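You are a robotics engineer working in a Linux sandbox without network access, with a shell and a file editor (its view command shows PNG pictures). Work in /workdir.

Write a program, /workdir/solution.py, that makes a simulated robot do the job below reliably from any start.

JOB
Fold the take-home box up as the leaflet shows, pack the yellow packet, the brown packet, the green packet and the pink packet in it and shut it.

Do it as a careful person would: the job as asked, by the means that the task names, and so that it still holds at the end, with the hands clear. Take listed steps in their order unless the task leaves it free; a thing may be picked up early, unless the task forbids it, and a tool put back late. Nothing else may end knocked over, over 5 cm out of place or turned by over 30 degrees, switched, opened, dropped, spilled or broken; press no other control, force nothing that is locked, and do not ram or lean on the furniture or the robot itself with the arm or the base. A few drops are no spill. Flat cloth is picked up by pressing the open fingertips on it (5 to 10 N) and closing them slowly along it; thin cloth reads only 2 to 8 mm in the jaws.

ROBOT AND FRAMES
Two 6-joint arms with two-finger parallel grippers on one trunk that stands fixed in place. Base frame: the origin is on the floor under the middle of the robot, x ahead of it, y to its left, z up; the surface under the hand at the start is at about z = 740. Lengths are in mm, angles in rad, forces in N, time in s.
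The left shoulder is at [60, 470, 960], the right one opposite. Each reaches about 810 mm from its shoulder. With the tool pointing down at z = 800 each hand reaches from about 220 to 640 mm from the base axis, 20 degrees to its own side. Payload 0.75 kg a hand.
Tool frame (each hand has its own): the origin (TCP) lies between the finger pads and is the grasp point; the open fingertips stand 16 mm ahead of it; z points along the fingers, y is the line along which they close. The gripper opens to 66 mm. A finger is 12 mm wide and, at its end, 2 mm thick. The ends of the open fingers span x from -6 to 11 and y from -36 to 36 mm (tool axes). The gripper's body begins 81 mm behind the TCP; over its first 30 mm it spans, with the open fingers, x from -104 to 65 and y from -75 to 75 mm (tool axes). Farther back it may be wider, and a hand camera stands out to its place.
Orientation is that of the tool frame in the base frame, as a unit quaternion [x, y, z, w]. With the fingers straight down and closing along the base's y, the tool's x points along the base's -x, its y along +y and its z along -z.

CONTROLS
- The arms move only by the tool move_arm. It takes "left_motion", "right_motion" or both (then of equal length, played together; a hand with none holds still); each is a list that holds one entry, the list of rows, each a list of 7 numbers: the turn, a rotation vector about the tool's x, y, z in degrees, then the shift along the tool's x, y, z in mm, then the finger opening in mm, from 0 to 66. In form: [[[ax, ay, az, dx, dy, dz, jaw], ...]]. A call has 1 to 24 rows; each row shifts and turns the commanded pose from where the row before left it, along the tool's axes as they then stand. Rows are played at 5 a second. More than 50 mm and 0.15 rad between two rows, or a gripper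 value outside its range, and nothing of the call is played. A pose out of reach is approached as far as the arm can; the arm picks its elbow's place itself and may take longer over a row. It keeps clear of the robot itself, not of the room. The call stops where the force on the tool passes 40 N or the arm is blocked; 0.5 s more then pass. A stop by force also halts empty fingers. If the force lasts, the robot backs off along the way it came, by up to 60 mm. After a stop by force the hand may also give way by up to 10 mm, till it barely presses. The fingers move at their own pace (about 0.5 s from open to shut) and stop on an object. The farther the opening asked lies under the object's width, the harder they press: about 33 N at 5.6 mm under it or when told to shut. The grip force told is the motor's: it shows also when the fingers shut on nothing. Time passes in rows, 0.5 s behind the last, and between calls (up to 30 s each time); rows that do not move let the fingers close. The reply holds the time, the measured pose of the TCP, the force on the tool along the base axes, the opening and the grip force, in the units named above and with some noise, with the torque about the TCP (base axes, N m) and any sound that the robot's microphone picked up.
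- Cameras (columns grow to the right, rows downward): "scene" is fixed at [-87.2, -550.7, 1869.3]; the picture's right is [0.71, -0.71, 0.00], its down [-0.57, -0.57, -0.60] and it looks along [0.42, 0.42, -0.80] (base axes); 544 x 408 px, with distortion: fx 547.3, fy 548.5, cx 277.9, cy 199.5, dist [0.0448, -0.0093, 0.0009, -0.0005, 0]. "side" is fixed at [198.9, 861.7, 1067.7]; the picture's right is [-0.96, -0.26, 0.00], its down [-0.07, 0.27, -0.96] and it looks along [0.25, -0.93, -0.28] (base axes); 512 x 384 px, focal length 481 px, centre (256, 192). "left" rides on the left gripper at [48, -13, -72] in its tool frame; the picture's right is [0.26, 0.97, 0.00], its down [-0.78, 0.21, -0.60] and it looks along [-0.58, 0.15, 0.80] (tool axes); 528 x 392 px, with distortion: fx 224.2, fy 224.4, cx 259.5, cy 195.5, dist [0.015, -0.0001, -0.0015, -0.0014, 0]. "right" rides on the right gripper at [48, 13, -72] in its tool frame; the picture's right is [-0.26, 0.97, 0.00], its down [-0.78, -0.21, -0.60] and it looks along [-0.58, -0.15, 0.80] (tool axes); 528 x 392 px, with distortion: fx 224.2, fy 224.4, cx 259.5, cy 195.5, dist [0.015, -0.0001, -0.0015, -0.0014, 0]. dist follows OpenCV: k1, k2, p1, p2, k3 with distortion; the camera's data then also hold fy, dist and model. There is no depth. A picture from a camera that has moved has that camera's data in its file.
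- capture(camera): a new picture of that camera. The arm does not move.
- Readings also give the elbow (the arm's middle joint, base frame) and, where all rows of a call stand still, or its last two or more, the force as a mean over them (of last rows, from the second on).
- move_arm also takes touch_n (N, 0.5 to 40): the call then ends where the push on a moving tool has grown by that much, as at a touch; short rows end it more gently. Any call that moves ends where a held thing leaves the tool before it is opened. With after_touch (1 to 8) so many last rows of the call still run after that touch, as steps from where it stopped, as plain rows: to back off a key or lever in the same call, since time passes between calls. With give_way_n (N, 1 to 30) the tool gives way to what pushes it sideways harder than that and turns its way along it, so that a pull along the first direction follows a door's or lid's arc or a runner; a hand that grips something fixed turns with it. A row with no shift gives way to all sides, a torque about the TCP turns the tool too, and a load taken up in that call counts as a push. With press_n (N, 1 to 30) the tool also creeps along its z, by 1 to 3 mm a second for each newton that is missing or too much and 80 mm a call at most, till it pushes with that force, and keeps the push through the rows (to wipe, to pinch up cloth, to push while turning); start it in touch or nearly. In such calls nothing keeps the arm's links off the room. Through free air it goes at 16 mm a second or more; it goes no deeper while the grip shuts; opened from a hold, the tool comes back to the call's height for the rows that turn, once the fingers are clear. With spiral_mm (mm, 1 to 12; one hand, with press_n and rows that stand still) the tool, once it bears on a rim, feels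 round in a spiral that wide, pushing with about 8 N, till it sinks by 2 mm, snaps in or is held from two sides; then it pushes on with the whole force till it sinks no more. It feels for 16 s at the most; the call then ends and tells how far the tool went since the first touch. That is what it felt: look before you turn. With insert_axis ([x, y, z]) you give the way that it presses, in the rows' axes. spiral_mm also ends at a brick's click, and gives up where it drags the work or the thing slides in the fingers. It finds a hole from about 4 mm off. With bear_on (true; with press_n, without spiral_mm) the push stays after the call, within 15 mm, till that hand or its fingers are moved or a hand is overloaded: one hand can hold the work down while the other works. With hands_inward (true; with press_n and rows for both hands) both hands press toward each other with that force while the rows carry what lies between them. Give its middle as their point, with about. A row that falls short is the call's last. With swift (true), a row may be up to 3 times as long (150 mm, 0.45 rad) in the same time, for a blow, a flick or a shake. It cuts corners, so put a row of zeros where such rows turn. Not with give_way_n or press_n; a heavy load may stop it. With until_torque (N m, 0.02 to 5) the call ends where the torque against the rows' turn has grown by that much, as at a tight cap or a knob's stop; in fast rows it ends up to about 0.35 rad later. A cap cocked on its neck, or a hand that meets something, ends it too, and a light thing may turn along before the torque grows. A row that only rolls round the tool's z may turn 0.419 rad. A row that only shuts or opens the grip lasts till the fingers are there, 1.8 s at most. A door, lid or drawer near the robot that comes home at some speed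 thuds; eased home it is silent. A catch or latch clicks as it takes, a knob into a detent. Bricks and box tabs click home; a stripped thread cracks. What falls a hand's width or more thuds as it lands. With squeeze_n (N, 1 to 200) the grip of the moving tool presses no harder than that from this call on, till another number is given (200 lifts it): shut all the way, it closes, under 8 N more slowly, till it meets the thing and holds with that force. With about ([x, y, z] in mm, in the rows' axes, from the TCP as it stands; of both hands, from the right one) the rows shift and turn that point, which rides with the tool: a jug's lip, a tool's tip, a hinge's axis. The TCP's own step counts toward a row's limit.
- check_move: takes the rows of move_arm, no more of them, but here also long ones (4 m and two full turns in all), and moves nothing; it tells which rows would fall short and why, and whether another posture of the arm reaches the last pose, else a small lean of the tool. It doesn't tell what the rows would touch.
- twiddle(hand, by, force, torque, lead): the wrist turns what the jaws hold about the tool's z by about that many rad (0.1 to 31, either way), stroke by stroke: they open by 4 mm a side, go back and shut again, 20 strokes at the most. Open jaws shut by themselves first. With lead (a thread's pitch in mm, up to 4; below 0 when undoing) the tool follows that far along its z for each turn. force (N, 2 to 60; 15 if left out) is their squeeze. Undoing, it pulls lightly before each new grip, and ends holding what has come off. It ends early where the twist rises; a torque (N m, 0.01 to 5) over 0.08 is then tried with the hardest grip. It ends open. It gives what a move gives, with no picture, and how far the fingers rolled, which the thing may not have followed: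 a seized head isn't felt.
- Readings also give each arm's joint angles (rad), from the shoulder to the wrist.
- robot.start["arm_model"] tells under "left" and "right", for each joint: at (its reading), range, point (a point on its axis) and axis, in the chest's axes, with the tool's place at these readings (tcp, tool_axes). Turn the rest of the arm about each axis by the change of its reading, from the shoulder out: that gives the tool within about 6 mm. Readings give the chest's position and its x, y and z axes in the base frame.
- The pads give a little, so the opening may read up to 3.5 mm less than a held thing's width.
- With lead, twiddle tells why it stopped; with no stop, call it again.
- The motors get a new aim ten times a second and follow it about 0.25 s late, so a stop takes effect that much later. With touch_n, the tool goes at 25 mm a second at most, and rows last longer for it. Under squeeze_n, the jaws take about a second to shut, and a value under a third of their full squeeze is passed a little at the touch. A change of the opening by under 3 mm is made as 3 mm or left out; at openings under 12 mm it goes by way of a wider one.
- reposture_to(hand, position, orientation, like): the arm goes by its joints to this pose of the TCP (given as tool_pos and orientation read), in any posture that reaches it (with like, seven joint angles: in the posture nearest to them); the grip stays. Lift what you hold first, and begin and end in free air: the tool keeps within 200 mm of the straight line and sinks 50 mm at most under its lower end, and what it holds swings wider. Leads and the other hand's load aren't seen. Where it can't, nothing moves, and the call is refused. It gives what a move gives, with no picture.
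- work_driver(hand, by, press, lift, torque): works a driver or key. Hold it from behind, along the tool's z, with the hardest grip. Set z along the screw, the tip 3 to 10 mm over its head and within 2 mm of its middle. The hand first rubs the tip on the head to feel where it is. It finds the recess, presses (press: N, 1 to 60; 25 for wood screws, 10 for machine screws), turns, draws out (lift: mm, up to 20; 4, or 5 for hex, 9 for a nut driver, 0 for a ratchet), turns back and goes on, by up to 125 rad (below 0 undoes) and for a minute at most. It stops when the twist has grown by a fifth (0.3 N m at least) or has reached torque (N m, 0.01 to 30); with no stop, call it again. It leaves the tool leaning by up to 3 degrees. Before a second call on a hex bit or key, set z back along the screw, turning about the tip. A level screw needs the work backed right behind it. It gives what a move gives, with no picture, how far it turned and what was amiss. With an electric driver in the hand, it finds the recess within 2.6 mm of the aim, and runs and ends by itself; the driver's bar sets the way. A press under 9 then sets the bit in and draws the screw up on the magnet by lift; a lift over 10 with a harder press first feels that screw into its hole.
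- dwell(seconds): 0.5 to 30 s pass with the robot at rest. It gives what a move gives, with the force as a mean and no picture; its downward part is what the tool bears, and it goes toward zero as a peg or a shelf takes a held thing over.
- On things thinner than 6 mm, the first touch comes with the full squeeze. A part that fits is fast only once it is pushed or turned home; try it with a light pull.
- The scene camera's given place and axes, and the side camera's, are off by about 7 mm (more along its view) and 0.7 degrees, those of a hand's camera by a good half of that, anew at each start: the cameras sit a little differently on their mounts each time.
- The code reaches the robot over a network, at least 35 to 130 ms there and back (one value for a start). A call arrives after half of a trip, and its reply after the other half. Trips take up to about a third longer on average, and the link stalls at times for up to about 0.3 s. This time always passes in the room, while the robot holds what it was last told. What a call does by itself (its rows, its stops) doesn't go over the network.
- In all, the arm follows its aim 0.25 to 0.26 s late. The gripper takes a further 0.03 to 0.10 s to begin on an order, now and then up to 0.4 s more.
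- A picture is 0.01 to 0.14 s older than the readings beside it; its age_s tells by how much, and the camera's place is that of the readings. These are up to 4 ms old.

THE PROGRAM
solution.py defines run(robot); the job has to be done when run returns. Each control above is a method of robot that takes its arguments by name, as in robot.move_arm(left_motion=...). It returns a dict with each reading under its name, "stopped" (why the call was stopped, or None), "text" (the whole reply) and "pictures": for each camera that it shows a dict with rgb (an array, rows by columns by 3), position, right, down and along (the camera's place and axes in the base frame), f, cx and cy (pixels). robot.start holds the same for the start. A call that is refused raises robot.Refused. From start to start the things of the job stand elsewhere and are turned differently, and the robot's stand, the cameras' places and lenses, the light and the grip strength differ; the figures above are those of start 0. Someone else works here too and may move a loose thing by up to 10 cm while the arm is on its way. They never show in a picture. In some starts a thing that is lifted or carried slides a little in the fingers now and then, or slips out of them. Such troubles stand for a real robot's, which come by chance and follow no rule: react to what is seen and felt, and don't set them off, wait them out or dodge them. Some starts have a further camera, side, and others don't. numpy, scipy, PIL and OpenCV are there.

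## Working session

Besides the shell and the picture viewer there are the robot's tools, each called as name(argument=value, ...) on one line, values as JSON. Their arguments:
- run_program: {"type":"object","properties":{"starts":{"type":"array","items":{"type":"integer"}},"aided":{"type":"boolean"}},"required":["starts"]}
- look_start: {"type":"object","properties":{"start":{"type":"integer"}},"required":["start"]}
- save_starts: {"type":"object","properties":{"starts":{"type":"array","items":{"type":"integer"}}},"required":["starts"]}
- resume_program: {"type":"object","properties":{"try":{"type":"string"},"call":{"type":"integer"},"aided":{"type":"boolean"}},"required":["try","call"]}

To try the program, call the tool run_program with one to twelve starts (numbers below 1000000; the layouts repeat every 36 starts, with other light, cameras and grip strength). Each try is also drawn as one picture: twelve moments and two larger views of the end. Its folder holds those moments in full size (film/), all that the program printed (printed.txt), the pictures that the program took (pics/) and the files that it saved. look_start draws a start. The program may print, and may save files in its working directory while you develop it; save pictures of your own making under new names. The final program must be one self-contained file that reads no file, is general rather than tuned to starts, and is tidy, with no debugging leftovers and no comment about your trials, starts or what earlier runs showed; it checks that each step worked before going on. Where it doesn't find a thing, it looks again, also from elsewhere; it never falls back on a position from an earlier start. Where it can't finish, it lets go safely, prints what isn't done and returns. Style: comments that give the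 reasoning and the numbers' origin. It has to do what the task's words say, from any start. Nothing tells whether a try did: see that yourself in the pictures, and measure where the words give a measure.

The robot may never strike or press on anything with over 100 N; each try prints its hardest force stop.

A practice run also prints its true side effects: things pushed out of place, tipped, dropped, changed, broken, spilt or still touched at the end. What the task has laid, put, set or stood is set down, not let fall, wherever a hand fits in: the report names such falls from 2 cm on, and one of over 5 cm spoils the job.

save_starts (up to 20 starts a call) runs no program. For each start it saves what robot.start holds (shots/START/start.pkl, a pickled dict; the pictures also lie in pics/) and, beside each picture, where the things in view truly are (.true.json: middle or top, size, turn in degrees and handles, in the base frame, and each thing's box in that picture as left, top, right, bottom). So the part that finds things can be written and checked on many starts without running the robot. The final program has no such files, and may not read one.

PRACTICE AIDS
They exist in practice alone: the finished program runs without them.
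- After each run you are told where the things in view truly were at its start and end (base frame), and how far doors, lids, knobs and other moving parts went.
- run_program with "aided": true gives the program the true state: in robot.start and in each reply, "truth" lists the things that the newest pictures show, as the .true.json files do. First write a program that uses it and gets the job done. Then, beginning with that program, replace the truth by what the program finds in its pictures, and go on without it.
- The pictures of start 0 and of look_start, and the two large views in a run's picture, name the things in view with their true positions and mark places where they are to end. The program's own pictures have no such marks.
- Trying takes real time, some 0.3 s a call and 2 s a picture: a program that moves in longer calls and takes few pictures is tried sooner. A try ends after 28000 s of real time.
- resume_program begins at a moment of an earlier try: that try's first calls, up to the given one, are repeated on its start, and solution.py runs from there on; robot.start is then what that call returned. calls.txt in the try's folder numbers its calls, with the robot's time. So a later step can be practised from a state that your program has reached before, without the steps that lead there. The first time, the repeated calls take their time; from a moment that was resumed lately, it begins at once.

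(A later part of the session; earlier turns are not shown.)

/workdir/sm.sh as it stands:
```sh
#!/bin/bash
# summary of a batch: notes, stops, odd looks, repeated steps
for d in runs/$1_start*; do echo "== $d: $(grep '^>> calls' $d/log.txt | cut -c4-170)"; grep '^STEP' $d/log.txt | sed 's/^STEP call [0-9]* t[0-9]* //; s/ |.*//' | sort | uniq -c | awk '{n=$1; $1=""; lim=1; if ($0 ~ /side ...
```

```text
truly, parts that move: take-home box left side turns from 90 (shut) to 0 (open) degrees: -0 at the start, -0 to 158.3 on the way, 89.8 at the end; take-home box left front ear turns from 90 (shut) to 0 (open) degrees: -0 at the start, -70.8 to 150 on the way, 89.5 at the end; take-home box front wall turns from 90 (shut) to 0 (open) degrees: -0 at the start, -0.1 to 90.6 on the way, 89.3 at the end; take-home box wall top turns from 90 (shut) to 0 (open) degrees: 0 at the start, 0 to 96.5 on the way, 84.1 at the end; take-home box inner wall turns from 90 (shut) to 0 (open) degrees: 0 at the start, 0 to 109.3 on the way, 94.9 at the end; take-home box left back ear turns from 90 (shut) to 0 (open) degrees: 0 at the start, -70.8 to 151 on the way, 86.1 at the end; take-home box back wall turns from 90 (shut) to 0 (open) degrees: -0.1 at the start, -1.2 to 90.6 on the way, 40.3 at the end; take-home box right side turns from 90 (shut) to 0 (open) degrees: -0 at the start, -0 to 160.8 on the way, 89.9 at the end
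Trouble when trying to slide the blank into reach: stopped in row 10 (left hand): the force on the tool passed its limit at 40 N (the readings are from after the stop); the commanded pose is now the measured one
Trouble when trying to slide the blank into reach: stopped in row 8 (left hand): the force on the tool passed its limit at 40 N (the readings are from after the stop); the commanded pose is now the measured one
Traceback (most recent call last):
  File "solution.py", line 2456, in run
    _run(s)
    ~~~~^^^
  File "solution.py", line 2279, in run
    job.work()
    ~~~~~~~~^^
  File "solution.py", line 2268, in work
    action()
    ~~~~~~^^
  File "solution.py", line 2088, in count_packed
    seen = self.in_tray([c for c in COLOURS if c not in self.packets or self.inside(self.packets[c])])
  File "solution.py", line 2079, in in_tray
    pose, share = find_packet(colour, views, self.box.pose, self.box)
                  ~~~~~~~~~~~^^^^^^^^^^^^^^^^^^^^^^^^^^^^^^^^^^^^^^^^
  File "solution.py", line 2431, in find_packet
    pickle.dump(dict(views=[vrec(v) for v in views], a=a, kw=kw, got=r, truth=t), open(f'pk_{SPY.n:03d}_{colour}.pkl', 'wb'))
    ~~~~~~~~~~~^^^^^^^^^^^^^^^^^^^^^^^^^^^^^^^^^^^^^^^^^^^^^^^^^^^^^^^^^^^^^^^^^^^^^^^^^^^^^^^^^^^^^^^^^^^^^^^^^^^^^^^^^^^^^^
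_pickle.PicklingError: Can't pickle <class '<run_path>.Box'>: import of module '<run_path>' failed

calls 457 t742 steps 31 last: look into the tray | T[381 -82 0] ns=90 nfe=90 nbe=86 fs=90 ffe=90 fbe=86 fw=89 wt=84 iw=95 bw=40 l=6 nwg=89 fwg=90 fl=56

start 22: the program ran to its end; ended at 770 s after 480 calls; force stops 3, the hardest at 40 N; side effects: none; picture: runs/068_start22/film.png
truly, at the start (base frame, mm): take-home box middle [427.0, 50.0, 741.0], turned -12.0 degrees; packet middle [309.0, -151.0, 754.0], turned 92.0 degrees; take-home box inside top [427.0, 52.0, 743.0], turned -12.0 degrees; packet middle [399.0, -266.0, 752.0], turned -73.0 degrees; packet middle [606.0, -234.0, 752.0], turned 103.0 degrees; packet middle [506.0, -240.0, 752.0], turned 74.0 degrees; take-home box inner wall middle [393.0, -104.0, 741.0], turned to -0.0 degrees (shut 90.0, open 0.0); take-home box wall top middle [398.0, -80.0, 741.0], turned to -0.0 degrees (shut 90.0, open 0.0); take-home box left front ear middle [293.0, -33.0, 741.0], turned to 0.0 degrees (shut 90.0, open 0.0); take-home box left side middle [316.0, 75.0, 741.0], turned to 0.0 degrees (shut 90.0, open 0.0); take-home box front wall middle [404.0, -56.0, 741.0], turned to -0.0 degrees (shut 90.0, open 0.0); take-home box right front ear middle [513.0, -82.0, 741.0], turned to -0.0 degrees (shut 90.0, open 0.0); take-home box left back ear middle [340.0, 180.0, 741.0], turned to 0.0 degrees (shut 90.0, open 0.0); take-home box back wall middle [450.0, 156.0, 741.0], turned to -0.0 degrees (shut 90.0, open 0.0); take-home box right side middle [537.0, 26.0, 741.0], turned to -0.0 degrees (shut 90.0, open 0.0); take-home box left lid wing middle [372.0, 282.0, 741.0], turned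 to 0.0 degrees (shut 90.0, open 0.0)
truly, at the end (base frame, mm): take-home box middle [391.0, -81.0, 741.0], turned 0.0 degrees; packet middle [307.0, -265.0, 752.0], turned 74.0 degrees; take-home box inside top [391.0, -80.0, 743.0], turned 0.0 degrees; packet middle [403.0, -265.0, 752.0], turned -136.0 degrees; packet middle [606.0, -234.0, 752.0], turned 103.0 degrees; packet middle [506.0, -240.0, 752.0], turned 74.0 degrees; take-home box wall top middle [391.0, -165.0, 785.0], turned to 85.4 degrees (shut 90.0, open 0.0); take-home box inner wall middle [391.0, -161.0, 764.0], turned to 93.6 degrees (shut 90.0, open 0.0); take-home box front wall middle [391.0, -168.0, 763.0], turned to 89.3 degrees (shut 90.0, open 0.0); take-home box lid flap middle [391.0, 147.0, 904.0], turned to 54.9 degrees (shut 90.0, open 0.0); take-home box right front ear middle [455.0, -165.0, 763.0], turned to 89.5 degrees (shut 90.0, open 0.0); take-home box left front ear middle [326.0, -165.0, 763.0], turned to 89.5 degrees (shut 90.0, open 0.0); take-home box right side middle [482.0, -82.0, 763.0], turned to 89.9 degrees (shut 90.0, open 0.0); take-home box left side middle [299.0, -81.0, 763.0], turned to 90.0 degrees (shut 90.0, open 0.0); take-home box right back ear middle [458.0, 3.0, 763.0], turned to 85.6 degrees (shut 90.0, open 0.0); take-home box left back ear middle [324.0, 4.0, 763.0], turned to 85.7 degrees (shut 90.0, open 0.0)
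truly, parts that move: take-home box inner wall turns from 90 (shut) to 0 (open) degrees: -0 at the start, -0 to 108.9 on the way, 93.6 at the end; take-home box wall top turns from 90 (shut) to 0 (open) degrees: -0 at the start, -0 to 97.9 on the way, 85.4 at the end; take-home box left front ear turns from 90 (shut) to 0 (open) degrees: 0 at the start, -75.8 to 148.7 on the way, 89.5 at the end; take-home box left side turns from 90 (shut) to 0 (open) degrees: 0 at the start, 0 to 159.9 on the way, 90 at the end; take-home box front wall turns from 90 (shut) to 0 (open) degrees: -0 at the start, -0.1 to 91.1 on the way, 89.3 at the end; take-home box right front ear turns from 90 (shut) to 0 (open) degrees: -0 at the start, -78.9 to 149 on the way, 89.5 at the end; take-home box left back ear turns from 90 (shut) to 0 (open) degrees: 0 at the start, -75.8 to 149.9 on the way, 85.7 at the end; take-home box back wall turns from 90 (shut) to 0 (open) degrees: -0 at the start, -1.2 to 90.6 on the way, 40.2 at the end
Trouble when trying to fold the front wall: stopped in row 5 (right hand): the force on the tool passed its limit at 40 N (the readings are from after the stop); the commanded pose is now the measured one
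Trouble when trying to fold the front wall: stopped in row 4 (right hand): the force on the tool passed its limit at 40 N (the readings are from after the stop); the commanded pose is now the measured one
Trouble when trying to fold the flap up: stopped in row 4 (left hand): the force on the tool passed its limit at 40 N (the readings are from after the stop); the commanded pose is now the measured one
Traceback (most recent call last):
  File "solution.py", line 2456, in run
    _run(s)
    ~~~~^^^
  File "solution.py", line 2279, in run
    job.work()
    ~~~~~~~~^^
  File "solution.py", line 2268, in work
    action()
    ~~~~~~^^
  File "solution.py", line 2088, in count_packed
    seen = self.in_tray([c for c in COLOURS if c not in self.packets or self.inside(self.packets[c])])
  File "solution.py", line 2079, in in_tray
    pose, share = find_packet(colour, views, self.box.pose, self.box)
                  ~~~~~~~~~~~^^^^^^^^^^^^^^^^^^^^^^^^^^^^^^^^^^^^^^^^
  File "solution.py", line 2431, in find_packet
    pickle.dump(dict(views=[vrec(v) for v in views], a=a, kw=kw, got=r, truth=t), open(f'pk_{SPY.n:03d}_{colour}.pkl', 'wb'))
    ~~~~~~~~~~~^^^^^^^^^^^^^^^^^^^^^^^^^^^^^^^^^^^^^^^^^^^^^^^^^^^^^^^^^^^^^^^^^^^^^^^^^^^^^^^^^^^^^^^^^^^^^^^^^^^^^^^^^^^^^^
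_pickle.PicklingError: Can't pickle <class '<run_path>.Box'>: import of module '<run_path>' failed

calls 480 t770 steps 30 last: look into the tray | T[391 -81 -0] ns=90 nfe=90 nbe=86 fs=90 ffe=90 fbe=86 fw=89 wt=85 iw=94 bw=40 l=6 nwg=93 fwg=93 fl=55
```

```bash
cd /workdir && sed -i 's/pickle.dump(dict(views=\[vrec(v) for v in views\], a=a, kw=kw/pickle.dump(dict(views=[vrec(v) for v in views], a=plain(a), kw=plain(kw)/' dev/hook.py && sh sm.sh 068 && cat src/7_rig.py src/3_arm.py
```

```text
== runs/068_start1: calls 454 t728 steps 29 last: look into the tray | T[380 -82 -1] ns=90 nfe=90 nbe=86 fs=90 ffe=90 fbe=86 fw=89 wt=81 iw=98 bw=40 l=5 nwg=88 fwg=91 fl=56

     !! 308 stopped in row 3 (right hand): the held thing left the tool; 
>> Traceback (most recent call last):
== runs/068_start14: calls 481 t774 steps 30 last: look into the tray | T[378 -80 -1] ns=90 nfe=90 nbe=86 fs=90 ffe=90 fbe=86 fw=89 wt=87 iw=92 bw=40 l=3 nwg=90 fwg=95 fl=53
   x3 move the brown packet aside;
     !! 29 stopped in row 3 (right hand): the held thing left the tool; 
>> Trouble when trying to move the brown packet aside: stopped in row 3 (right hand): the held thing left the tool; 
     !! 63 stopped in row 2 (right hand): the held thing left the tool; 
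>> Trouble when trying to move the brown packet aside: stopped in row 2 (right hand): the held thing left the tool; 
     !! 332 stopped in row 3 (right hand): the held thing left the tool; 
     !! 333 stopped in row 1 (right hand): the held thing left the tool; 
>> Traceback (most recent call last):
== runs/068_start15: calls 510 t794 steps 33 last: look into the tray | T[390 -77 1] ns=90 nfe=90 nbe=86 fs=90 ffe=90 fbe=86 fw=89 wt=83 iw=96 bw=40 l=6 nwg=90 fwg=92 fl=57
   x4 slide the blank into reach;
     !! 102 stopped in row 7 (left hand): the force on the tool passed its limit at 40 N 
>> Trouble when trying to slide the blank into reach: stopped in row 7 (left hand): the force on the tool passed its limit at 40 N 
     !! 123 stopped in row 10 (left hand): the force on the tool passed its limit at 40 N 
>> Trouble when trying to slide the blank into reach: stopped in row 10 (left hand): the force on the tool passed its limit at 40 N 
>> Traceback (most recent call last):
== runs/068_start17: calls 427 t664 steps 28 last: look into the tray | T[392 -77 0] ns=90 nfe=90 nbe=85 fs=90 ffe=90 fbe=85 fw=89 wt=82 iw=97 bw=33 l=14 nwg=88 fwg=94 fl=55

>> Traceback (most recent call last):
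== runs/068_start20: calls 410 t656 steps 28 last: look into the tray | T[393 -74 -0] ns=91 nfe=90 nbe=86 fs=90 ffe=90 fbe=86 fw=89 wt=81 iw=98 bw=40 l=6 nwg=91 fwg=95 fl=54
   x3 fold the far side up;
     !! 243 stopped in row 3 (right hand): the held thing left the tool; 
     !! 245 stopped in row 3 (right hand): the held thing left the tool; 
>> Traceback (most recent call last):
== runs/068_start21: calls 457 t742 steps 31 last: look into the tray | T[381 -82 0] ns=90 nfe=90 nbe=86 fs=90 ffe=90 fbe=86 fw=89 wt=84 iw=95 bw=40 l=6 nwg=89 fwg=90 fl=56
   x3 fold the far wing up;
     MISS 46 right 35 [485 -101 868]
     !! 69 stopped in row 10 (left hand): the force on the tool passed its limit at 40 N 
>> Trouble when trying to slide the blank into reach: stopped in row 10 (left hand): the force on the tool passed its limit at 40 N 
     !! 85 stopped in row 8 (left hand): the force on the tool passed its limit at 40 N 
>> Trouble when trying to slide the blank into reach: stopped in row 8 (left hand): the force on the tool passed its limit at 40 N 
>> Traceback (most recent call last):
== runs/068_start22: calls 480 t770 steps 30 last: look into the tray | T[391 -81 -0] ns=90 nfe=90 nbe=86 fs=90 ffe=90 fbe=86 fw=89 wt=85 iw=94 bw=40 l=6 nwg=93 fwg=93 fl=55
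   x3 fold the flap up;   x5 fold the front wall;
     !! 259 stopped in row 5 (right hand): the force on the tool passed its limit at 40 N 
>> Trouble when trying to fold the front wall: stopped in row 5 (right hand): the force on the tool passed its limit at 40 N 
     !! 283 stopped in row 4 (right hand): the force on the tool passed its limit at 40 N 
>> Trouble when trying to fold the front wall: stopped in row 4 (right hand): the force on the tool passed its limit at 40 N 
     !! 405 stopped in row 4 (left hand): the force on the tool passed its limit at 40 N 
>> Trouble when trying to fold the flap up: stopped in row 4 (left hand): the force on the tool passed its limit at 40 N 
>> Traceback (most recent call last):
== runs/068_start7: calls 442 t731 steps 29 last: look into the tray | T[392 -77 0] ns=90 nfe=90 nbe=86 fs=90 ffe=90 fbe=86 fw=89 wt=83 iw=96 bw=40 l=5 nwg=90 fwg=92 fl=56

     MISS 16 right 80 [471 -127 865]
>> Traceback (most recent call last):


# ------------------------------------------------------------------------ moving and looking

ROOM = Place(0, 0, 0)
CAMERA = vec(44.5, 0, -88)          # a hand's camera, from the middle of the fingertips
FREE_SIGHT = unit([-0.28, 0, 1])    # the middle of the part of its picture that the fingers leave


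def viewing(axes, x, y, distance):
    """The aim from which a hand's camera sees a point of the table clear of its open fingers."""
    return Aim(vec(x, y, 0) - axes @ (FREE_SIGHT * distance + CAMERA), axes, OPEN)


class Rig:
    """Both arms and the cameras. Aims are in the box's frame unless another one is given."""

    def __init__(self, robot):
        self.robot = robot
        self.left, self.right = Arm('left', robot.start), Arm('right', robot.start)
        self.cameras = Cameras({'left': self.left, 'right': self.right})
        self.box = None
        self.views = []
        self.clicks = 0
        self.holds = {}
        self.doubts = {}

    def note(self, reply):
        self.left.read(reply)
        self.right.read(reply)
        self.clicks += sum(line.count('click') for line in reply['text'].splitlines() if 'heard' in line)

    def send(self, rows, **options):
        reply = self.robot.move_arm(**options, **{f'{arm.name}_motion': [np.array(own, float).tolist()]
                                                  for arm, own in rows.items()})
        self.note(reply)
        if reply['stopped']:
            self.left.halt()
            self.right.halt()
            raise Trouble(reply['stopped'])

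    def play(self, paths, still=1, learn=False, **options):
        """Lead each arm along its path of aims (in the room), both in step."""
        groups = {arm: arm.rows(path) for arm, path in paths.items()}
        rows = {arm: [] for arm in paths}
        for k in range(max(map(len, groups.values())) + still):
            due = {arm: group[k] if k < len(group) else [] for arm, group in groups.items()}
            for arm, new in due.items():
                rows[arm] += new
                pause = [0] * 6 + rows[arm][-1][6:]
                rows[arm] += [pause] * (max(1, *map(len, due.values())) - len(new))
        for first in range(0, len(rows[arm]), 24):
            self.send({arm: own[first:first + 24] for arm, own in rows.items()}, **options)
        if learn:
            for arm in paths:
                arm.learn()

    def grip(self, arm, jaw, still=2, **options):
        """Open or shut the jaws, and leave the arm's command as it is."""
        arm.jaw = min(jaw, OPEN)
        arm.aim = arm.aim._replace(jaw=arm.jaw)
        self.send({arm: [[0] * 6 + [arm.jaw]] * (1 + still)}, **options)

    def to_room(self, aim, last, frame=None):
        """An aim in the room's terms; what it leaves open stays as in the last one."""
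        frame = frame or self.box
        return Aim(frame.world(aim.tip), last.axes if aim.axes is None else frame.axes @ aim.axes,
                   last.jaw if aim.jaw is None else aim.jaw, frame.axes @ aim.push)

    def path(self, arm, *aims, step=40.0, frame=None):
        path = [arm.aim]
        for aim in aims:
            aim = aim if isinstance(aim, Aim) else Aim(aim)
            path += arm.line(path[-1], self.to_room(aim, path[-1], frame), step)
        return path[1:]

    def go(self, arm, *aims, step=40.0, frame=None, **options):
        """Move in straight lines through aims or mere points, by at most `step` mm a row."""
        self.play({arm: self.path(arm, *aims, step=step, frame=frame)}, **options)

    def fly(self, aims, frame=None):
        """Bring hands to their aims through free air, turning them as suits the joints."""
        self.play({arm: arm.swing(self.to_room(aim, arm.aim, frame)) for arm, aim in aims.items()},
                  learn=True)

    def slide(self, arm, *aims, step=40.0, **options):
        """As go, with the fingers sliding on what they hold. The robot takes that for a slip and
        stops both arms, so both are told their aims again."""
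        paths = {arm: self.path(arm, *aims, step=step)}
        for _ in range(3):
            try:
                return self.play(paths, **options)
            except Trouble as trouble:
                if 'left the tool' not in str(trouble):
                    raise
                paths = {each: paths.get(each, [each.aim])[-1:] for each in (self.left, self.right)}

    def wait(self, seconds):
        self.note(self.robot.dwell(seconds=seconds))

    def tip(self, arm):
        return self.box.local(arm.pose()[0])

    def raised(self, arm, height):
        """The path straight up to a height above the table, without any push."""
        here = arm.aim._replace(push=NONE)
        top = here._replace(tip=vec(*here.tip[:2], max(here.tip[2], TABLE + height)))
        return [here] + arm.line(here, top, 30)

    def rise(self, arm, height):
        arm.holding = False
        self.holds.pop(arm.name, None)
        if arm.aim.tip[2] < TABLE + height - 1:
            self.play({arm: self.raised(arm, height)}, still=0)

    def hold(self, arm, u, v, axes, force, jaw=0.0):
        """Pin the card to the table with the fingertips' lower corner. True if the hold is new."""
        spot = vec(u, v, CARD) - finger(axes, V, 0, corner=True)
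        if arm.holding and self.holds.get(arm.name) == (u, v) and norm(self.tip(arm) - spot) < 12:
            self.press(arm, force)
            return False
        self.rise(arm, 25 if norm(self.tip(arm) - spot) < 60 else 90)
        self.fly({arm: Aim(spot + UP * np.clip(self.tip(arm)[2], 25, 90), axes, jaw)})
        self.go(arm, spot + UP * 12, step=25, learn=True)
        self.go(arm, spot, Aim(spot, push=-UP * force), step=6)
        arm.holding = True
        self.holds[arm.name] = u, v
        return True

    def press(self, arm, force):
        if abs(arm.aim.push[2] + force) > 1:
            self.play({arm: [arm.aim._replace(push=-UP * force)]})

    def braced(self, arm, sideways, steps=1):
        """A path on which a hand that holds the box leans against the other hand's push."""
        end = vec(*(self.box.axes @ sideways)[:2], arm.aim.push[2])
        return [arm.aim._replace(push=arm.aim.push + (end - arm.aim.push) * (k + 1) / steps)
                for k in range(steps)]

    def capture(self, *cameras):
        pictures = [self.robot.capture(camera=camera)['pictures'][camera] for camera in cameras]
        return [self.cameras.view(*each) for each in zip(cameras, pictures)]

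    def expect(self, name, angle, low, high):
        """Note that a crease is being moved: where it should end, and where it may."""
        self.box[name] = angle
        self.doubts[name] = low, high

    def look(self):
        """Update the box from new pictures."""
        self.views = self.capture(*(arm.name for arm in (self.left, self.right) if not arm.holding), 'scene')
        fits = []
        # If the box isn't near its last place, it has been moved: search for it in each view.
        for searched in [None] + self.views:
            box, views = copy.deepcopy(self.box), [copy.copy(view) for view in self.views]
            if searched:
                search_place(box, searched, 117, 24)
            fits.append((*track(box, views, self.doubts), box))
            if fits[-1][0] > 0.55:
                break
        self.quality, doubts, box = max(fits, key=lambda fit: fit[0])
        if self.quality < 0.35:
            raise Trouble("the box doesn't show clearly")
        moved = norm((box.pose - self.box.pose) * [1, 1, 2])
        self.box, self.doubts = box, doubts
        if moved > 20 and (self.left.holding or self.right.holding):
            raise Trouble('the box is not where it was to be held')


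# ------------------------------------------------------------------------------------ the arms
# The robot's readings are some mm and degrees off, and its joints are soft and stick. So each
# arm has a model that is calibrated from pictures, and its commands are led on by what the
# joints will lag. A wanted push is made by commanding as far beyond as the joints give under it.

JOINTS = [0, 1, 3, 4, 5, 6]         # the third of the seven readings belongs to no real joint
OPEN = 66.0
TIP = vec(3.5, 0, 16)               # middle of the fingertips in the tool frame, found by touch
TIP_HALF = 5.0                      # half the width of a fingertip
STIFFNESS = vec(145, 300, 296, 54, 90, 10)      # N m / rad, from pressing on the table
# Calibration: offsets of the six joints, shift and turn of the camera on its mount, shift and
# turn of the arm's foot. The spreads follow the errors that the robot's description gives.
ARM_SPREAD = np.repeat([0.02, 0.05, 3.0, 0.007, 2.0, 0.003], 3)

# Where the fingertips are to be, how the tool is turned, the opening and the push on the work.
Aim = namedtuple('Aim', 'tip axes jaw push', defaults=(None, None, NONE))


class Arm:
    def __init__(self, name, start):
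        model, chest = start['arm_model'][name], vec(*start['chest position'])
        self.name = name
        self.zero = np.array(model['at'])[JOINTS]
        self.axis = np.array([unit(model['axis'][j]) for j in JOINTS])
        self.pivot = np.array(model['point'])[JOINTS] + chest
        self.limits = np.array(model['range'])[JOINTS] + [0.03, -0.03]
        self.limits[2, 0] = 0.45    # a straighter elbow gains no reach, and may bend the wrong way
        self.home = model['tcp'] + chest, squared(model['tool_axes'])
        self.calibration = np.zeros(18)
        self.lag = np.zeros(6)      # learnt on top of the friction model
        self.jaw = OPEN
        self.holding = False        # keeps the senses, so that friction doesn't eat the push
        self.adrift = False         # the robot has cut the command short, by an unknown amount
        self.read(start)
        self.halt()

    def read(self, reply):
        def get(key):
            return reply[f'{self.name}_{key}']
        self.joints = np.array(get('joint angles'))[JOINTS]
        self.told = vec(*get('tool_pos')), Rotation.from_quat(get('orientation')).as_matrix()
        self.width = get('grip_width')
        self.adrift |= f'{self.name} hand out of reach' in reply.get('text', '')

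    def halt(self):
        """At the start and after a stop, the robot's command is where the arm stands."""
        self.command, self.adrift = self.told, False
        self.lifting = False        # takes the shoulder's friction as spent downwards
        if not self.holding or norm(self.pose()[0] - self.aim.tip) > 10:
            self.wanted = self.joints
            self.aim = Aim(*self.pose(), self.jaw)
            self.sense = np.zeros(6)        # the way in which each joint last moved
            self.holding = False

    def chain(self, joints):
        """The TCP and tool axes as the robot reckons them, with the joints' axes and pivots."""
        turned, shift, axes, pivots = np.eye(3), NONE, [], []
        for axis, pivot, angle in zip(self.axis, self.pivot, joints - self.zero):
            axes.append(turned @ axis)
            pivots.append(turned @ pivot + shift)
            turned = turned @ rot(axis * angle)
            shift = pivots[-1] - turned @ pivot
        return turned @ self.home[0] + shift, turned @ self.home[1], np.array(axes), np.array(pivots)

    def pose(self, joints=None, calibration=None):
        """Where the fingertips truly are and how the tool is turned."""
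        c = self.calibration if calibration is None else calibration
        tcp, axes = self.chain((self.joints if joints is None else joints) + c[:6])[:2]
        foot = rot(c[15:])
        return foot @ (tcp + axes @ TIP - self.pivot[0]) + self.pivot[0] + c[12:15], foot @ axes

    def solve(self, aim, joints):
        """The joint angles for an aim, near the given ones, and by how many mm they miss it."""
        c = self.calibration
        foot = rot(c[15:])
        axes = foot.T @ aim.axes
        tcp = foot.T @ (aim.tip - self.pivot[0] - c[12:15]) + self.pivot[0] - axes @ TIP
        for _ in range(30):
            here, turned, spin, pivots = self.chain(joints + c[:6])
            error = np.r_[tcp - here, 200 * logrot(axes @ turned.T)]    # 200 mm: the hand's length
            if norm(error) < 0.03:
                break
            slope = np.vstack([np.cross(spin, here - pivots).T, 200 * spin.T])
            damping = np.eye(6) * (4 + 0.05 * error @ error)
            step = np.linalg.solve(slope.T @ slope + damping, slope.T @ error)
            joints, before = np.clip(joints + step, *self.limits.T), joints
            if norm(joints - before) < 2e-5:
                break
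        return joints, norm(error)

    def posture(self, aim):
        """As solve, but from afar: elbow up, forearm unrolled and wrist bent down."""
        swing = np.radians(heading(aim.tip - self.pivot[0]) - heading(self.home[0] - self.pivot[0]))
        seed = vec(self.zero[0] + self.axis[0, 2] * swing, 0.7, 1.3, 0, 0.9, 0)
        axes = self.chain(seed)[1]
        seed[5] = np.radians(heading(axes.T @ aim.axes[:, 0])) * np.sign(self.axis[5] @ self.home[1][:, 2])
        return self.solve(aim, np.clip(seed, *self.limits.T))

    def line(self, start, end, step):
        """Aims along the straight way, at most `step` mm and 0.11 rad apart."""
        spin = logrot(start.axes.T @ end.axes)
        count = int(max(norm(end.tip - start.tip) / step, norm(spin) / 0.11)) + 1
        return [Aim(start.tip + (end.tip - start.tip) * t, start.axes @ rot(spin * t),
                    start.jaw + (end.jaw - start.jaw) * t, start.push + (end.push - start.push) * t)
                for t in np.arange(1, count + 1) / count]

    def swing(self, end):
        """Aims along the straight way, with the tool turned as the joints take it most simply."""
        start, first, last = self.aim, self.wanted, self.posture(end)[0]
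        turned = [self.chain(first + (last - first) * t)[1] for t in np.linspace(0, 1, 9)]
        spin = 8 * max(norm(logrot(a.T @ b)) for a, b in zip(turned, turned[1:]))
        count = int(max(norm(end.tip - start.tip) / 44, spin / 0.135, max(abs(last - first)) / 0.16)) + 1
        return [Aim(start.tip + (end.tip - start.tip) * t, self.pose(first + (last - first) * t)[1],
                    start.jaw + (end.jaw - start.jaw) * t) for t in np.arange(1, count) / count] + [end]

    def friction(self, joints):
        """The middle and half the width of the band in which each joint sticks (rad), measured by
        moving it to and fro. The shoulder's band grows with the weight that it holds out."""
        tcp, _, _, pivots = self.chain(joints)
        out = [norm((point - pivots[0])[:2]) / 1000 for point in (pivots[2], pivots[4], tcp)]
        load = 0.8 * out[0] + out[1] + 0.4 * out[2]
        return (vec(0, 14.7 - 27.5 * load, -4, 0, 3.4, 0) / 1000 + self.lag,
                vec(2.9, 7.8 + 14.5 * load, 6.4, 4.7, 3.5, 3.5) / 1000)

    def give(self, joints, push):
        tcp, axes, spin, pivots = self.chain(joints)
        return np.cross(spin, tcp + axes @ TIP - pivots) @ push / 1000 / STIFFNESS

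    def rows(self, path):
        """For each aim of the path, the rows of move_arm that lead to it."""
        rows, joints = [], self.joints
        last = joints + self.give(joints, self.aim.push)
        for aim in path:
            joints = self.solve(aim, joints)[0]
            loaded = joints + self.give(joints, aim.push)
            if not self.holding:
                change = loaded - last
                self.sense = np.where(abs(change) > 1e-5, np.clip(change / 0.001, -1, 1), self.sense)
            if self.lifting:
                self.sense[1] = 1
            middle, half = self.friction(loaded)
            (tcp, axes), last = self.command, loaded
            self.command = self.chain(loaded + middle + half * self.sense)[:2]
            shift, spin = self.command[0] - tcp, logrot(axes.T @ self.command[1])
            count = int(max(norm(shift) / 49, norm(spin) / 0.147)) + 1      # a row's limits
            rows.append([[*np.degrees(spin / count), *(shift / count @ axes @ rot(spin * k / count)),
                          np.clip(aim.jaw, 0, OPEN)] for k in range(count)])
            self.aim, self.jaw, self.wanted = aim, aim.jaw, joints
        return rows

    def learn(self):
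        """After a move in free air, what the joints still lack is lag that the model missed;
        unless the command was cut short, which then shows by where they are."""
        if self.adrift:
            middle, half = self.friction(self.joints)
            self.command, self.adrift = self.chain(self.joints + middle + half * self.sense)[:2], False
        else:
            self.lag += 0.8 * np.clip(self.wanted - self.joints, -0.02, 0.02) * (abs(self.sense) > 0.99)


def leaning(lean, towards):
    """Tool axes: fingers down, the hand leant over to a heading, camera on top, jaws level."""
    return turn(UP, towards) @ turn(V, lean) @ np.diag([-1.0, 1, -1])


def across(lean, outward=10):
    """Tool axes: jaws closing along v and the fingers pointing that far to +v and to +u."""
    return turn(U, lean) @ turn(V, -outward) @ np.diag([-1.0, 1, -1])


def finger(axes, side, jaw, corner=False):
    """From the middle of the fingertips to the one on the given side, or to its lower corner."""
    low = -TIP_HALF * np.sign(axes[2, 0]) * (corner and abs(axes[2, 0]) > 0.03)
    return axes @ vec(low, np.sign(axes[:, 1] @ side) * jaw / 2, 0)
```

```bash
cd /workdir && python3 lg.py 068_start15 92 126 | grep -v PACKET | cut -c1-190; echo; python3 lg.py 068_start21 62 87 | grep -v PACKET | cut -c1-190
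```

```text
92 t136 watch:1360    
  LOOK 95 q=0.70 [445.7 76.1 23.9] err[6.7 0.1 0.0] 
96 t138 hold:1106 L[-2 225 95]d[-2 -1 -1]F[3 -3 -2]w0   
97 t140 hold:1107 L[-1 225 17]d[0 0 0]F[-1 2 2]w0   
98 t141 hold:1108 L[-2 226 6]d[-2 0 0]F[3 -5 16]w0   
99 t143 hold:1106 R[3 -105 96]d[0 0 1]F[-6 -2 0]w0   
100 t145 hold:1107 R[3 -105 18]d[0 1 0]F[-5 -2 2]w0   
101 t147 hold:1108 R[3 -106 4]d[0 0 -2]F[7 3 15]w0   
     !! 102 stopped in row 7 (left hand): the force on the tool passed its limit at 40 N (the readings are from after the stop); t
102 t149 drag:1607 L[-60 266 6]d[-62 35 0]F[1 0 0]w0 R[56 -43 8]d[56 64 2]F[-4 -3 1]w0 T[433 53 17]  
>> Trouble when trying to slide the blank into reach: stopped in row 7 (left hand): the force on the tool passed its limit at 40 N (the readings are from after the stop); the commanded pose 
103 t150 withdraw:2252  T[434 55 17]  
104 t151 withdraw:2254 L[-69 293 47]d[-1 5 -3]F[4 0 -3]w0 T[433 55 17]  
105 t153 withdraw:2255 L[-69 293 107]d[-1 5 -3]F[0 1 -3]w0   
106 t154 withdraw:2252 R[59 -43 9]d[2 1 1]F[2 2 -1]w0   
107 t155 withdraw:2254 R[49 -69 48]d[3 1 -1]F[3 5 -2]w0   
108 t156 withdraw:2255 R[49 -70 108]d[3 0 -2]F[0 0 -2]w0   
109 t158 stand_by:1351    
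  LOOK 112 q=0.83 [440.9 53.6 16.6] err[7.9 -1.4 -0.1] 
STEP call 112 t158 slide the blank into reach 
113 t162 watch:1360 L[-2 114 132]d[-2 0 -2]F[-1 3 1]w66   
  LOOK 116 q=0.70 [440.3 55.8 16.7] err[7.3 0.8 -0.1] 
117 t164 hold:1106 L[1 224 95]d[1 -1 0]F[4 -2 -2]w0   
118 t166 hold:1107 L[2 223 19]d[2 -3 2]F[-1 1 2]w0   
119 t167 hold:1108 L[0 227 6]d[0 1 1]F[4 -6 18]w0 T[433 56 17]  
120 t169 hold:1106 R[3 -105 94]d[1 0 -2]F[-5 -2 0]w0   
121 t171 hold:1107 R[5 -104 20]d[2 1 2]F[-5 -2 2]w0   
122 t172 hold:1108 R[2 -106 3]d[-1 -1 -2]F[9 5 13]w0   
     !! 123 stopped in row 10 (left hand): the force on the tool passed its limit at 40 N (the readings are from after the stop); 
123 t175 drag:1607 L[-23 245 6]d[-24 17 0]F[2 -2 3]w0 R[22 -86 6]d[22 21 0]F[-3 -3 2]w0 T[424 22 7]  
>> Trouble when trying to slide the blank into reach: stopped in row 10 (left hand): the force on the tool passed its limit at 40 N (the readings are from after the stop); the commanded pose
124 t176 withdraw:2252    
125 t178 withdraw:2254 L[-31 267 49]d[-1 -1 -1]F[4 -1 -3]w0   
126 t179 withdraw:2255 L[-33 267 108]d[-2 0 -2]F[0 0 -3]w0   

62 t99 watch:1360 L[0 112 138]d[0 -2 4]F[1 0 3]w66   
  LOOK 65 q=0.83 [387.5 172.1 9.0] err[7.5 2.1 0.6] 
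66 t102 hold:1106 L[2 -45 97]d[1 0 1]F[-2 2 1]w0   
67 t103 hold:1107 L[0 -44 19]d[0 0 2]F[0 1 2]w0   
68 t105 hold:1108 L[-2 -45 9]d[-3 -1 4]F[1 -1 20]w0 T[381 170 8]  
     !! 69 stopped in row 10 (left hand): the force on the tool passed its limit at 40 N (the readings are from after the stop); t
69 t108 drag:1607 L[-2 10 11]d[-5 50 6]F[1 -2 0]w0 T[396 123 8]  
>> Trouble when trying to slide the blank into reach: stopped in row 10 (left hand): the force on the tool passed its limit at 40 N (the readings are from after the stop); the commanded pose
70 t109 withdraw:2252  T[395 124 9]  
71 t110 withdraw:2254 L[-5 38 51]d[0 4 -4]F[2 -4 -3]w0 T[395 125 9]  
72 t111 withdraw:2255 L[-5 38 106]d[0 4 -4]F[-1 0 -2]w0   
73 t113 withdraw:2252    
74 t115 stand_by:1351    
  LOOK 77 q=0.79 [402.7 127.9 9.2] err[7.7 2.9 0.5] 
STEP call 77 t115 slide the blank into reach 
78 t117 watch:1360 L[-4 115 132]d[-4 1 -2]F[-2 1 1]w66   
  LOOK 81 q=0.70 [401.2 127.0 9.0] err[6.2 2.0 0.3] 
82 t120 hold:1106 L[2 -43 92]d[2 2 -4]F[-2 4 2]w0   
83 t122 hold:1107 L[0 -47 20]d[0 -2 3]F[0 0 1]w0   
84 t123 hold:1108 L[1 -44 10]d[0 1 4]F[2 -3 18]w0 T[396 125 9]  
     !! 85 stopped in row 8 (left hand): the force on the tool passed its limit at 40 N (the readings are from after the stop); th
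85 t125 drag:1607 L[3 -19 11]d[3 22 6]F[3 -3 0]w0 T[404 93 9]  
>> Trouble when trying to slide the blank into reach: stopped in row 8 (left hand): the force on the tool passed its limit at 40 N (the readings are from after the stop); the commanded pose 
86 t126 withdraw:2252    
87 t128 withdraw:2254 L[1 6 53]d[0 1 -2]F[3 -3 -2]w0 T[403 94 9]  
```

```bash
cd /workdir && for d in runs/068_start* runs/067_start*; do echo "== $d"; grep -E ' drag:' $d/log.txt | grep -E 'L\[-?[0-9]+ -?[0-9]+ -?[0-9]{1,2}\]' | grep -vE 'L\[-?[0-9]+ -?[0-9]+ [5-9][0-9]\]' | cut -c4-150 | sed 's/drag:[0-9]* *//; s/w0//g'; done
```

```text
== runs/068_start1
 55   93 L[-0 -38 2]d[1 2 -3]F[2 8 13] T[437 83 16]  
 71  113 L[-2 229 4]d[-3 -0 -2]F[-6 5 14] R[-1 -112 4]d[-2 -6 -1]F[4 6 4] T[408 4 1]  
 89  134 L[-3 227 4]d[-5 -2 -1]F[5 -1 5] R[-2 -108 4]d[-3 -1 -2]F[5 3 5] T[398 -3 -0]  
 90  136 L[-3 227 4]d[-8 -5 -2]F[-0 -1 14] R[-2 -108 4]d[-5 -2 -2]F[-4 -5 18] T[398 -3 -0]  
151  222 L[-3 230 5]d[-5 -1 -1]F[7 -3 5] R[-4 -107 3]d[-6 -1 -3]F[5 3 4] T[375 -1 -1] nfe=-34 
152  224 L[-2 230 4]d[-7 -1 -1]F[-3 2 18] R[-4 -107 3]d[-10 0 -3]F[-9 -8 19] T[375 -1 -1] nfe=-34 
153  225 L[-3 230 4]d[-10 -1 -2]F[-7 4 20] R[-4 -106 3]d[-14 2 -3]F[-11 -9 21] T[375 -1 -1] nfe=-34 
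== runs/068_start14
101  167 L[-0 230 5]d[-3 1 -0]F[7 -0 6] R[0 -63 4]d[-1 -3 -2]F[0 6 4] T[377 9 -6]  
119  189 L[-4 227 4]d[-5 -2 -1]F[6 -0 4] R[-1 -106 4]d[-1 0 -2]F[-9 2 15] T[389 -2 -1]  
120  190 L[-4 226 5]d[-8 -7 -0]F[-6 1 16] R[4 -114 4]d[3 -5 -2]F[1 5 3] T[390 -3 -0]  
121  191 L[-3 226 5]d[-12 -10 -0]F[-6 -4 14] R[6 -115 3]d[9 -12 -3]F[-3 -4 10] T[390 -3 -0]  
184  278 L[-2 229 5]d[-4 -1 -1]F[8 -5 6] R[-4 -108 5]d[-4 -1 -1]F[5 4 4] T[372 -3 -1] nfe=-36 
== runs/068_start15
 85  129 L[4 -38 6]d[4 2 1]F[0 10 16] T[439 80 24]  
 86  131 L[1 -41 5]d[5 1 -0]F[3 6 12] T[439 76 24]  
102  149 L[-60 266 6]d[-62 35 0]F[1 -0 -0] R[56 -43 8]d[56 64 2]F[-4 -3 1] T[433 53 17]  
123  175 L[-23 245 6]d[-24 17 0]F[2 -2 3] R[22 -86 6]d[22 21 0]F[-3 -3 2] T[424 22 7]  
144  201 L[-2 230 5]d[-1 -0 -0]F[-7 5 17] R[-2 -111 4]d[-2 -3 -2]F[5 5 4] T[413 5 1]  
204  284 L[-3 229 5]d[-3 -0 -0]F[6 -2 6] R[-4 -109 4]d[-5 -1 -2]F[6 4 5] T[372 1 -1] nfe=-34 
== runs/068_start17
 55   85 L[2 -37 3]d[3 4 -2]F[1 7 14] T[397 78 -14]  
 71  104 L[-6 229 4]d[-10 -3 -2]F[6 -2 3] R[2 -113 4]d[3 -6 -1]F[1 6 4] T[405 11 -1]  
 72  106 L[-6 229 3]d[-16 -4 -2]F[-11 7 20] R[2 -112 4]d[5 -11 -2]F[-5 -5 16] T[405 11 -1]  
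 73  107 L[-3 228 3]d[-19 -6 -2]F[-13 3 20] R[3 -112 4]d[8 -15 -1]F[-7 -11 18] T[406 11 -1]  
134  190 L[-3 228 5]d[-1 -3 0]F[7 -1 5] R[-2 -109 4]d[-2 -2 -1]F[6 4 5] T[380 1 -0] nfe=-37 
135  191 L[-3 228 5]d[-5 -5 -0]F[-3 -0 16] R[-1 -109 4]d[-3 -2 -1]F[-2 -3 16] T[380 0 -0] nfe=-37 
== runs/068_start20
 30   50 L[-2 230 5]d[-3 -1 -0]F[-6 5 13] R[2 -111 4]d[-0 -5 -2]F[2 7 4] T[404 11 1]  
 90  133 L[-2 229 6]d[-7 -1 0]F[7 -1 6] R[-4 -111 4]d[-6 -3 -2]F[5 6 4] T[385 4 0] nfe=-37 
 91  134 L[-2 229 5]d[-8 -2 -0]F[-4 3 19] R[-3 -110 4]d[-9 -5 -1]F[-12 -11 23] T[385 4 0] nfe=-37 
== runs/068_start21
 69  108 L[-2 10 11]d[-5 50 6]F[1 -2 -0] T[396 123 8]  
 85  125 L[3 -19 11]d[3 22 6]F[3 -3 -0] T[404 93 9]  
104  151 L[2 233 8]d[3 3 3]F[-6 9 20] R[-1 -113 3]d[-2 -8 -3]F[3 6 4] T[400 7 -1]  
105  152 L[3 233 8]d[6 6 2]F[5 6 7] R[-1 -113 2]d[-3 -13 -3]F[-13 -17 26] T[400 7 -1]  
106  154 L[2 230 8]d[8 6 3]F[4 5 6] R[1 -110 2]d[-2 -16 -4]F[-12 -17 26] T[401 7 -0]  
167  241 L[-3 229 4]d[-4 1 -1]F[6 -0 7] R[-3 -108 5]d[-3 0 -0]F[5 4 4] T[371 -3 -1] nfe=-37 
== runs/068_start22
 57   88 L[-4 228 5]d[-5 -2 -0]F[6 -1 6] R[-3 -111 4]d[-3 -4 -2]F[2 9 6] T[407 -2 -1] wt=1 
 58   89 L[-3 228 5]d[-8 -4 -1]F[-6 3 18] R[-2 -111 4]d[-5 -6 -2]F[-13 -10 23] T[407 -3 -1] wt=1 
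120  174 L[-1 230 6]d[-1 -1 0]F[7 -2 8] R[-2 -108 5]d[-1 1 -1]F[6 5 4] T[380 -4 -1] nfe=-40 wt=1 
== runs/068_start7
 77  122 L[4 -35 6]d[1 3 1]F[-4 10 18] T[404 85 -12]  
 78  123 L[-1 -42 6]d[-1 1 1]F[6 1 6] T[399 80 -13]  
 94  144 L[-5 227 6]d[-4 -3 0]F[4 -1 4] R[-2 -112 4]d[-2 -6 -2]F[-0 7 5] T[405 7 0]  
 95  145 L[-4 227 5]d[-8 -6 -0]F[-10 6 19] R[-1 -112 4]d[-2 -9 -2]F[-13 -11 21] T[405 7 0]  
 96  147 L[-2 229 5]d[-10 -8 -0]F[-9 3 18] R[3 -110 4]d[1 -11 -2]F[-10 -13 21] T[408 9 1]  
157  234 L[-4 231 5]d[-6 1 -0]F[7 -1 7] R[-3 -62 6]d[-2 -2 -0]F[6 4 5] T[381 4 0] ns=91 nfe=-37 
== runs/067_start11
 54   80 L[-0 -41 4]d[-1 -2 -1]F[-8 8 16] T[395 75 3]  
 70   99 L[-2 229 4]d[-1 -0 -1]F[-5 7 11] R[-1 -109 4]d[-2 0 -2]F[3 7 5] T[398 2 0]  
132  184 L[-3 228 4]d[-4 0 -1]F[6 -3 4] R[-2 -108 5]d[-4 0 -1]F[6 5 4] T[376 -3 -0] nfe=-33 
== runs/067_start16
 58   92 L[-6 229 4]d[-6 -1 -1]F[6 -0 4] R[-1 -110 5]d[-2 -3 -1]F[5 6 6] T[407 -1 -1]  
 59   93 L[-6 229 3]d[-12 -2 -2]F[-9 6 22] R[0 -111 5]d[-1 -5 -1]F[-8 -12 24] T[406 -2 -0]  
 60   94 L[-3 228 3]d[-15 -4 -2]F[-15 9 25] R[0 -110 4]d[-1 -7 -2]F[-9 -13 23] T[407 -2 -1]  
121  180 L[-1 231 5]d[-3 1 -0]F[6 -2 6] R[-1 -61 6]d[-2 -2 1]F[7 2 7] T[384 -1 -1] ns=91 nfe=-36 
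== runs/067_start17
 55   85 L[1 -37 3]d[1 4 -2]F[0 6 15] T[399 79 -13]  
 71  104 L[-7 229 4]d[-8 -3 -1]F[5 -1 2] R[3 -111 5]d[3 -5 -1]F[1 6 3] T[406 12 -1]  
 72  106 L[-6 229 4]d[-14 -5 -2]F[-12 7 21] R[3 -112 5]d[6 -9 -1]F[2 1 8] T[406 12 -1]  
 73  107 L[-2 227 4]d[-16 -7 -2]F[-11 5 18] R[4 -111 5]d[10 -12 -1]F[-1 -3 8] T[407 11 -1]  
134  189 L[-2 229 5]d[-4 -1 0]F[7 -0 6] R[-2 -109 4]d[-0 -5 -2]F[6 4 5] T[380 3 -1] nfe=-34 
== runs/067_start18
 43   72 L[1 231 4]d[0 0 -1]F[3 -6 5] R[-7 -58 6]d[-6 1 1]F[-9 -3 16] T[394 3 -2]  
 44   73 L[1 232 4]d[1 2 -1]F[-0 2 10] R[-2 -59 6]d[-9 2 0]F[-11 -2 15] T[397 4 -1]  
105  161 L[-4 229 5]d[-2 -3 -0]F[7 -2 5] R[-3 -58 5]d[-4 1 -1]F[6 2 6] T[377 4 -1] ns=91 nfe=-34 
== runs/067_start19
 57   85 L[-3 230 5]d[-3 -0 -0]F[-6 6 16] R[2 -112 6]d[1 -4 0]F[4 7 3] T[408 9 1]  
 58   86 L[-3 229 5]d[-7 -1 0]F[-14 8 22] R[3 -112 5]d[4 -8 -1]F[-8 -10 21] T[408 8 1]  
 59   87 L[-1 229 5]d[-7 -2 -0]F[-13 7 22] R[3 -112 5]d[7 -12 -1]F[-9 -13 26] T[409 8 1] wt=1 
121  171 L[-3 229 6]d[-4 -5 1]F[6 -3 5] R[-3 -108 6]d[-2 -1 -0]F[5 4 5] T[384 4 -0] nfe=-37 wt=1 
== runs/067_start2
 69  103 L[3 -37 4]d[1 3 -1]F[-1 11 17] T[429 90 6]  
 85  122 L[-4 256 5]d[-5 25 -0]F[-0 -3 3] R[11 -79 9]d[12 30 3]F[-3 -2 2] T[419 38 2]  
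106  147 L[-4 231 5]d[-4 1 -0]F[-4 7 18] R[-5 -113 5]d[-3 -4 -0]F[3 5 5] T[409 11 1]  
107  148 L[-3 231 5]d[-6 2 -0]F[-9 9 19] R[-1 -111 4]d[-4 -7 -2]F[-14 -13 24] T[410 11 1]  
167  231 L[-1 231 6]d[-2 -1 1]F[7 -1 8] R[-5 -108 4]d[-3 -0 -1]F[5 4 4] T[379 7 -0] nfe=-39 
168  233 L[-1 230 6]d[-3 -1 1]F[-2 4 17] R[-4 -109 4]d[-7 -1 -2]F[-9 -10 20] T[378 7 -0] nfe=-39 
169  234 L[-1 230 6]d[-3 -0 1]F[-2 5 18] R[-4 -108 4]d[-11 -0 -2]F[-12 -13 24] T[378 7 -0] nfe=-39 
== runs/067_start3
 75  112 L[-0 229 4]d[-4 -1 -1]F[-5 5 16] R[1 -109 6]d[3 -4 0]F[1 9 6] T[393 0 -1]  
135  194 L[-4 230 5]d[-8 0 0]F[6 -4 6] R[-3 -108 6]d[-2 -2 0]F[6 5 7] T[372 -3 -1] nfe=-35 
136  196 L[-4 230 5]d[-13 0 -1]F[-7 3 22] R[-3 -107 6]d[-5 -1 1]F[-8 -7 22] T[372 -3 -1] nfe=-35 
137  197 L[-4 230 4]d[-17 -0 -1]F[-12 6 25] R[-3 -107 6]d[-8 -1 -0]F[-13 -10 26] T[372 -3 -1] nfe=-35 
== runs/067_start9
 58   88 L[1 230 4]d[1 2 -1]F[-7 3 11] R[0 -112 4]d[-0 -6 -2]F[1 8 4] T[401 7 0]  
 59   90 L[0 230 4]d[2 2 -2]F[4 -1 2] R[2 -112 4]d[1 -9 -2]F[-10 -9 19] T[402 8 1]  
 60   91 L[1 231 4]d[3 3 -1]F[2 1 3] R[1 -111 4]d[3 -12 -2]F[-8 -11 20] T[402 8 1]  
122  175 L[-4 229 6]d[-4 -2 0]F[6 -2 5] R[-4 -60 5]d[-6 -0 -1]F[4 3 3] T[382 6 1] ns=91 nfe=-38 
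123  176 L[-5 229 5]d[-9 -4 -1]F[-6 0 18] R[-4 -60 4]d[-10 -0 -2]F[-9 -11 21] T[381 6 1] ns=91 nfe=-38 
124  178 L[-3 229 5]d[-12 -5 -1]F[-13 5 23] R[-3 -60 3]d[-13 -1 -2]F[-10 -12 22] T[382 6 1] ns=91 nfe=-38 
```

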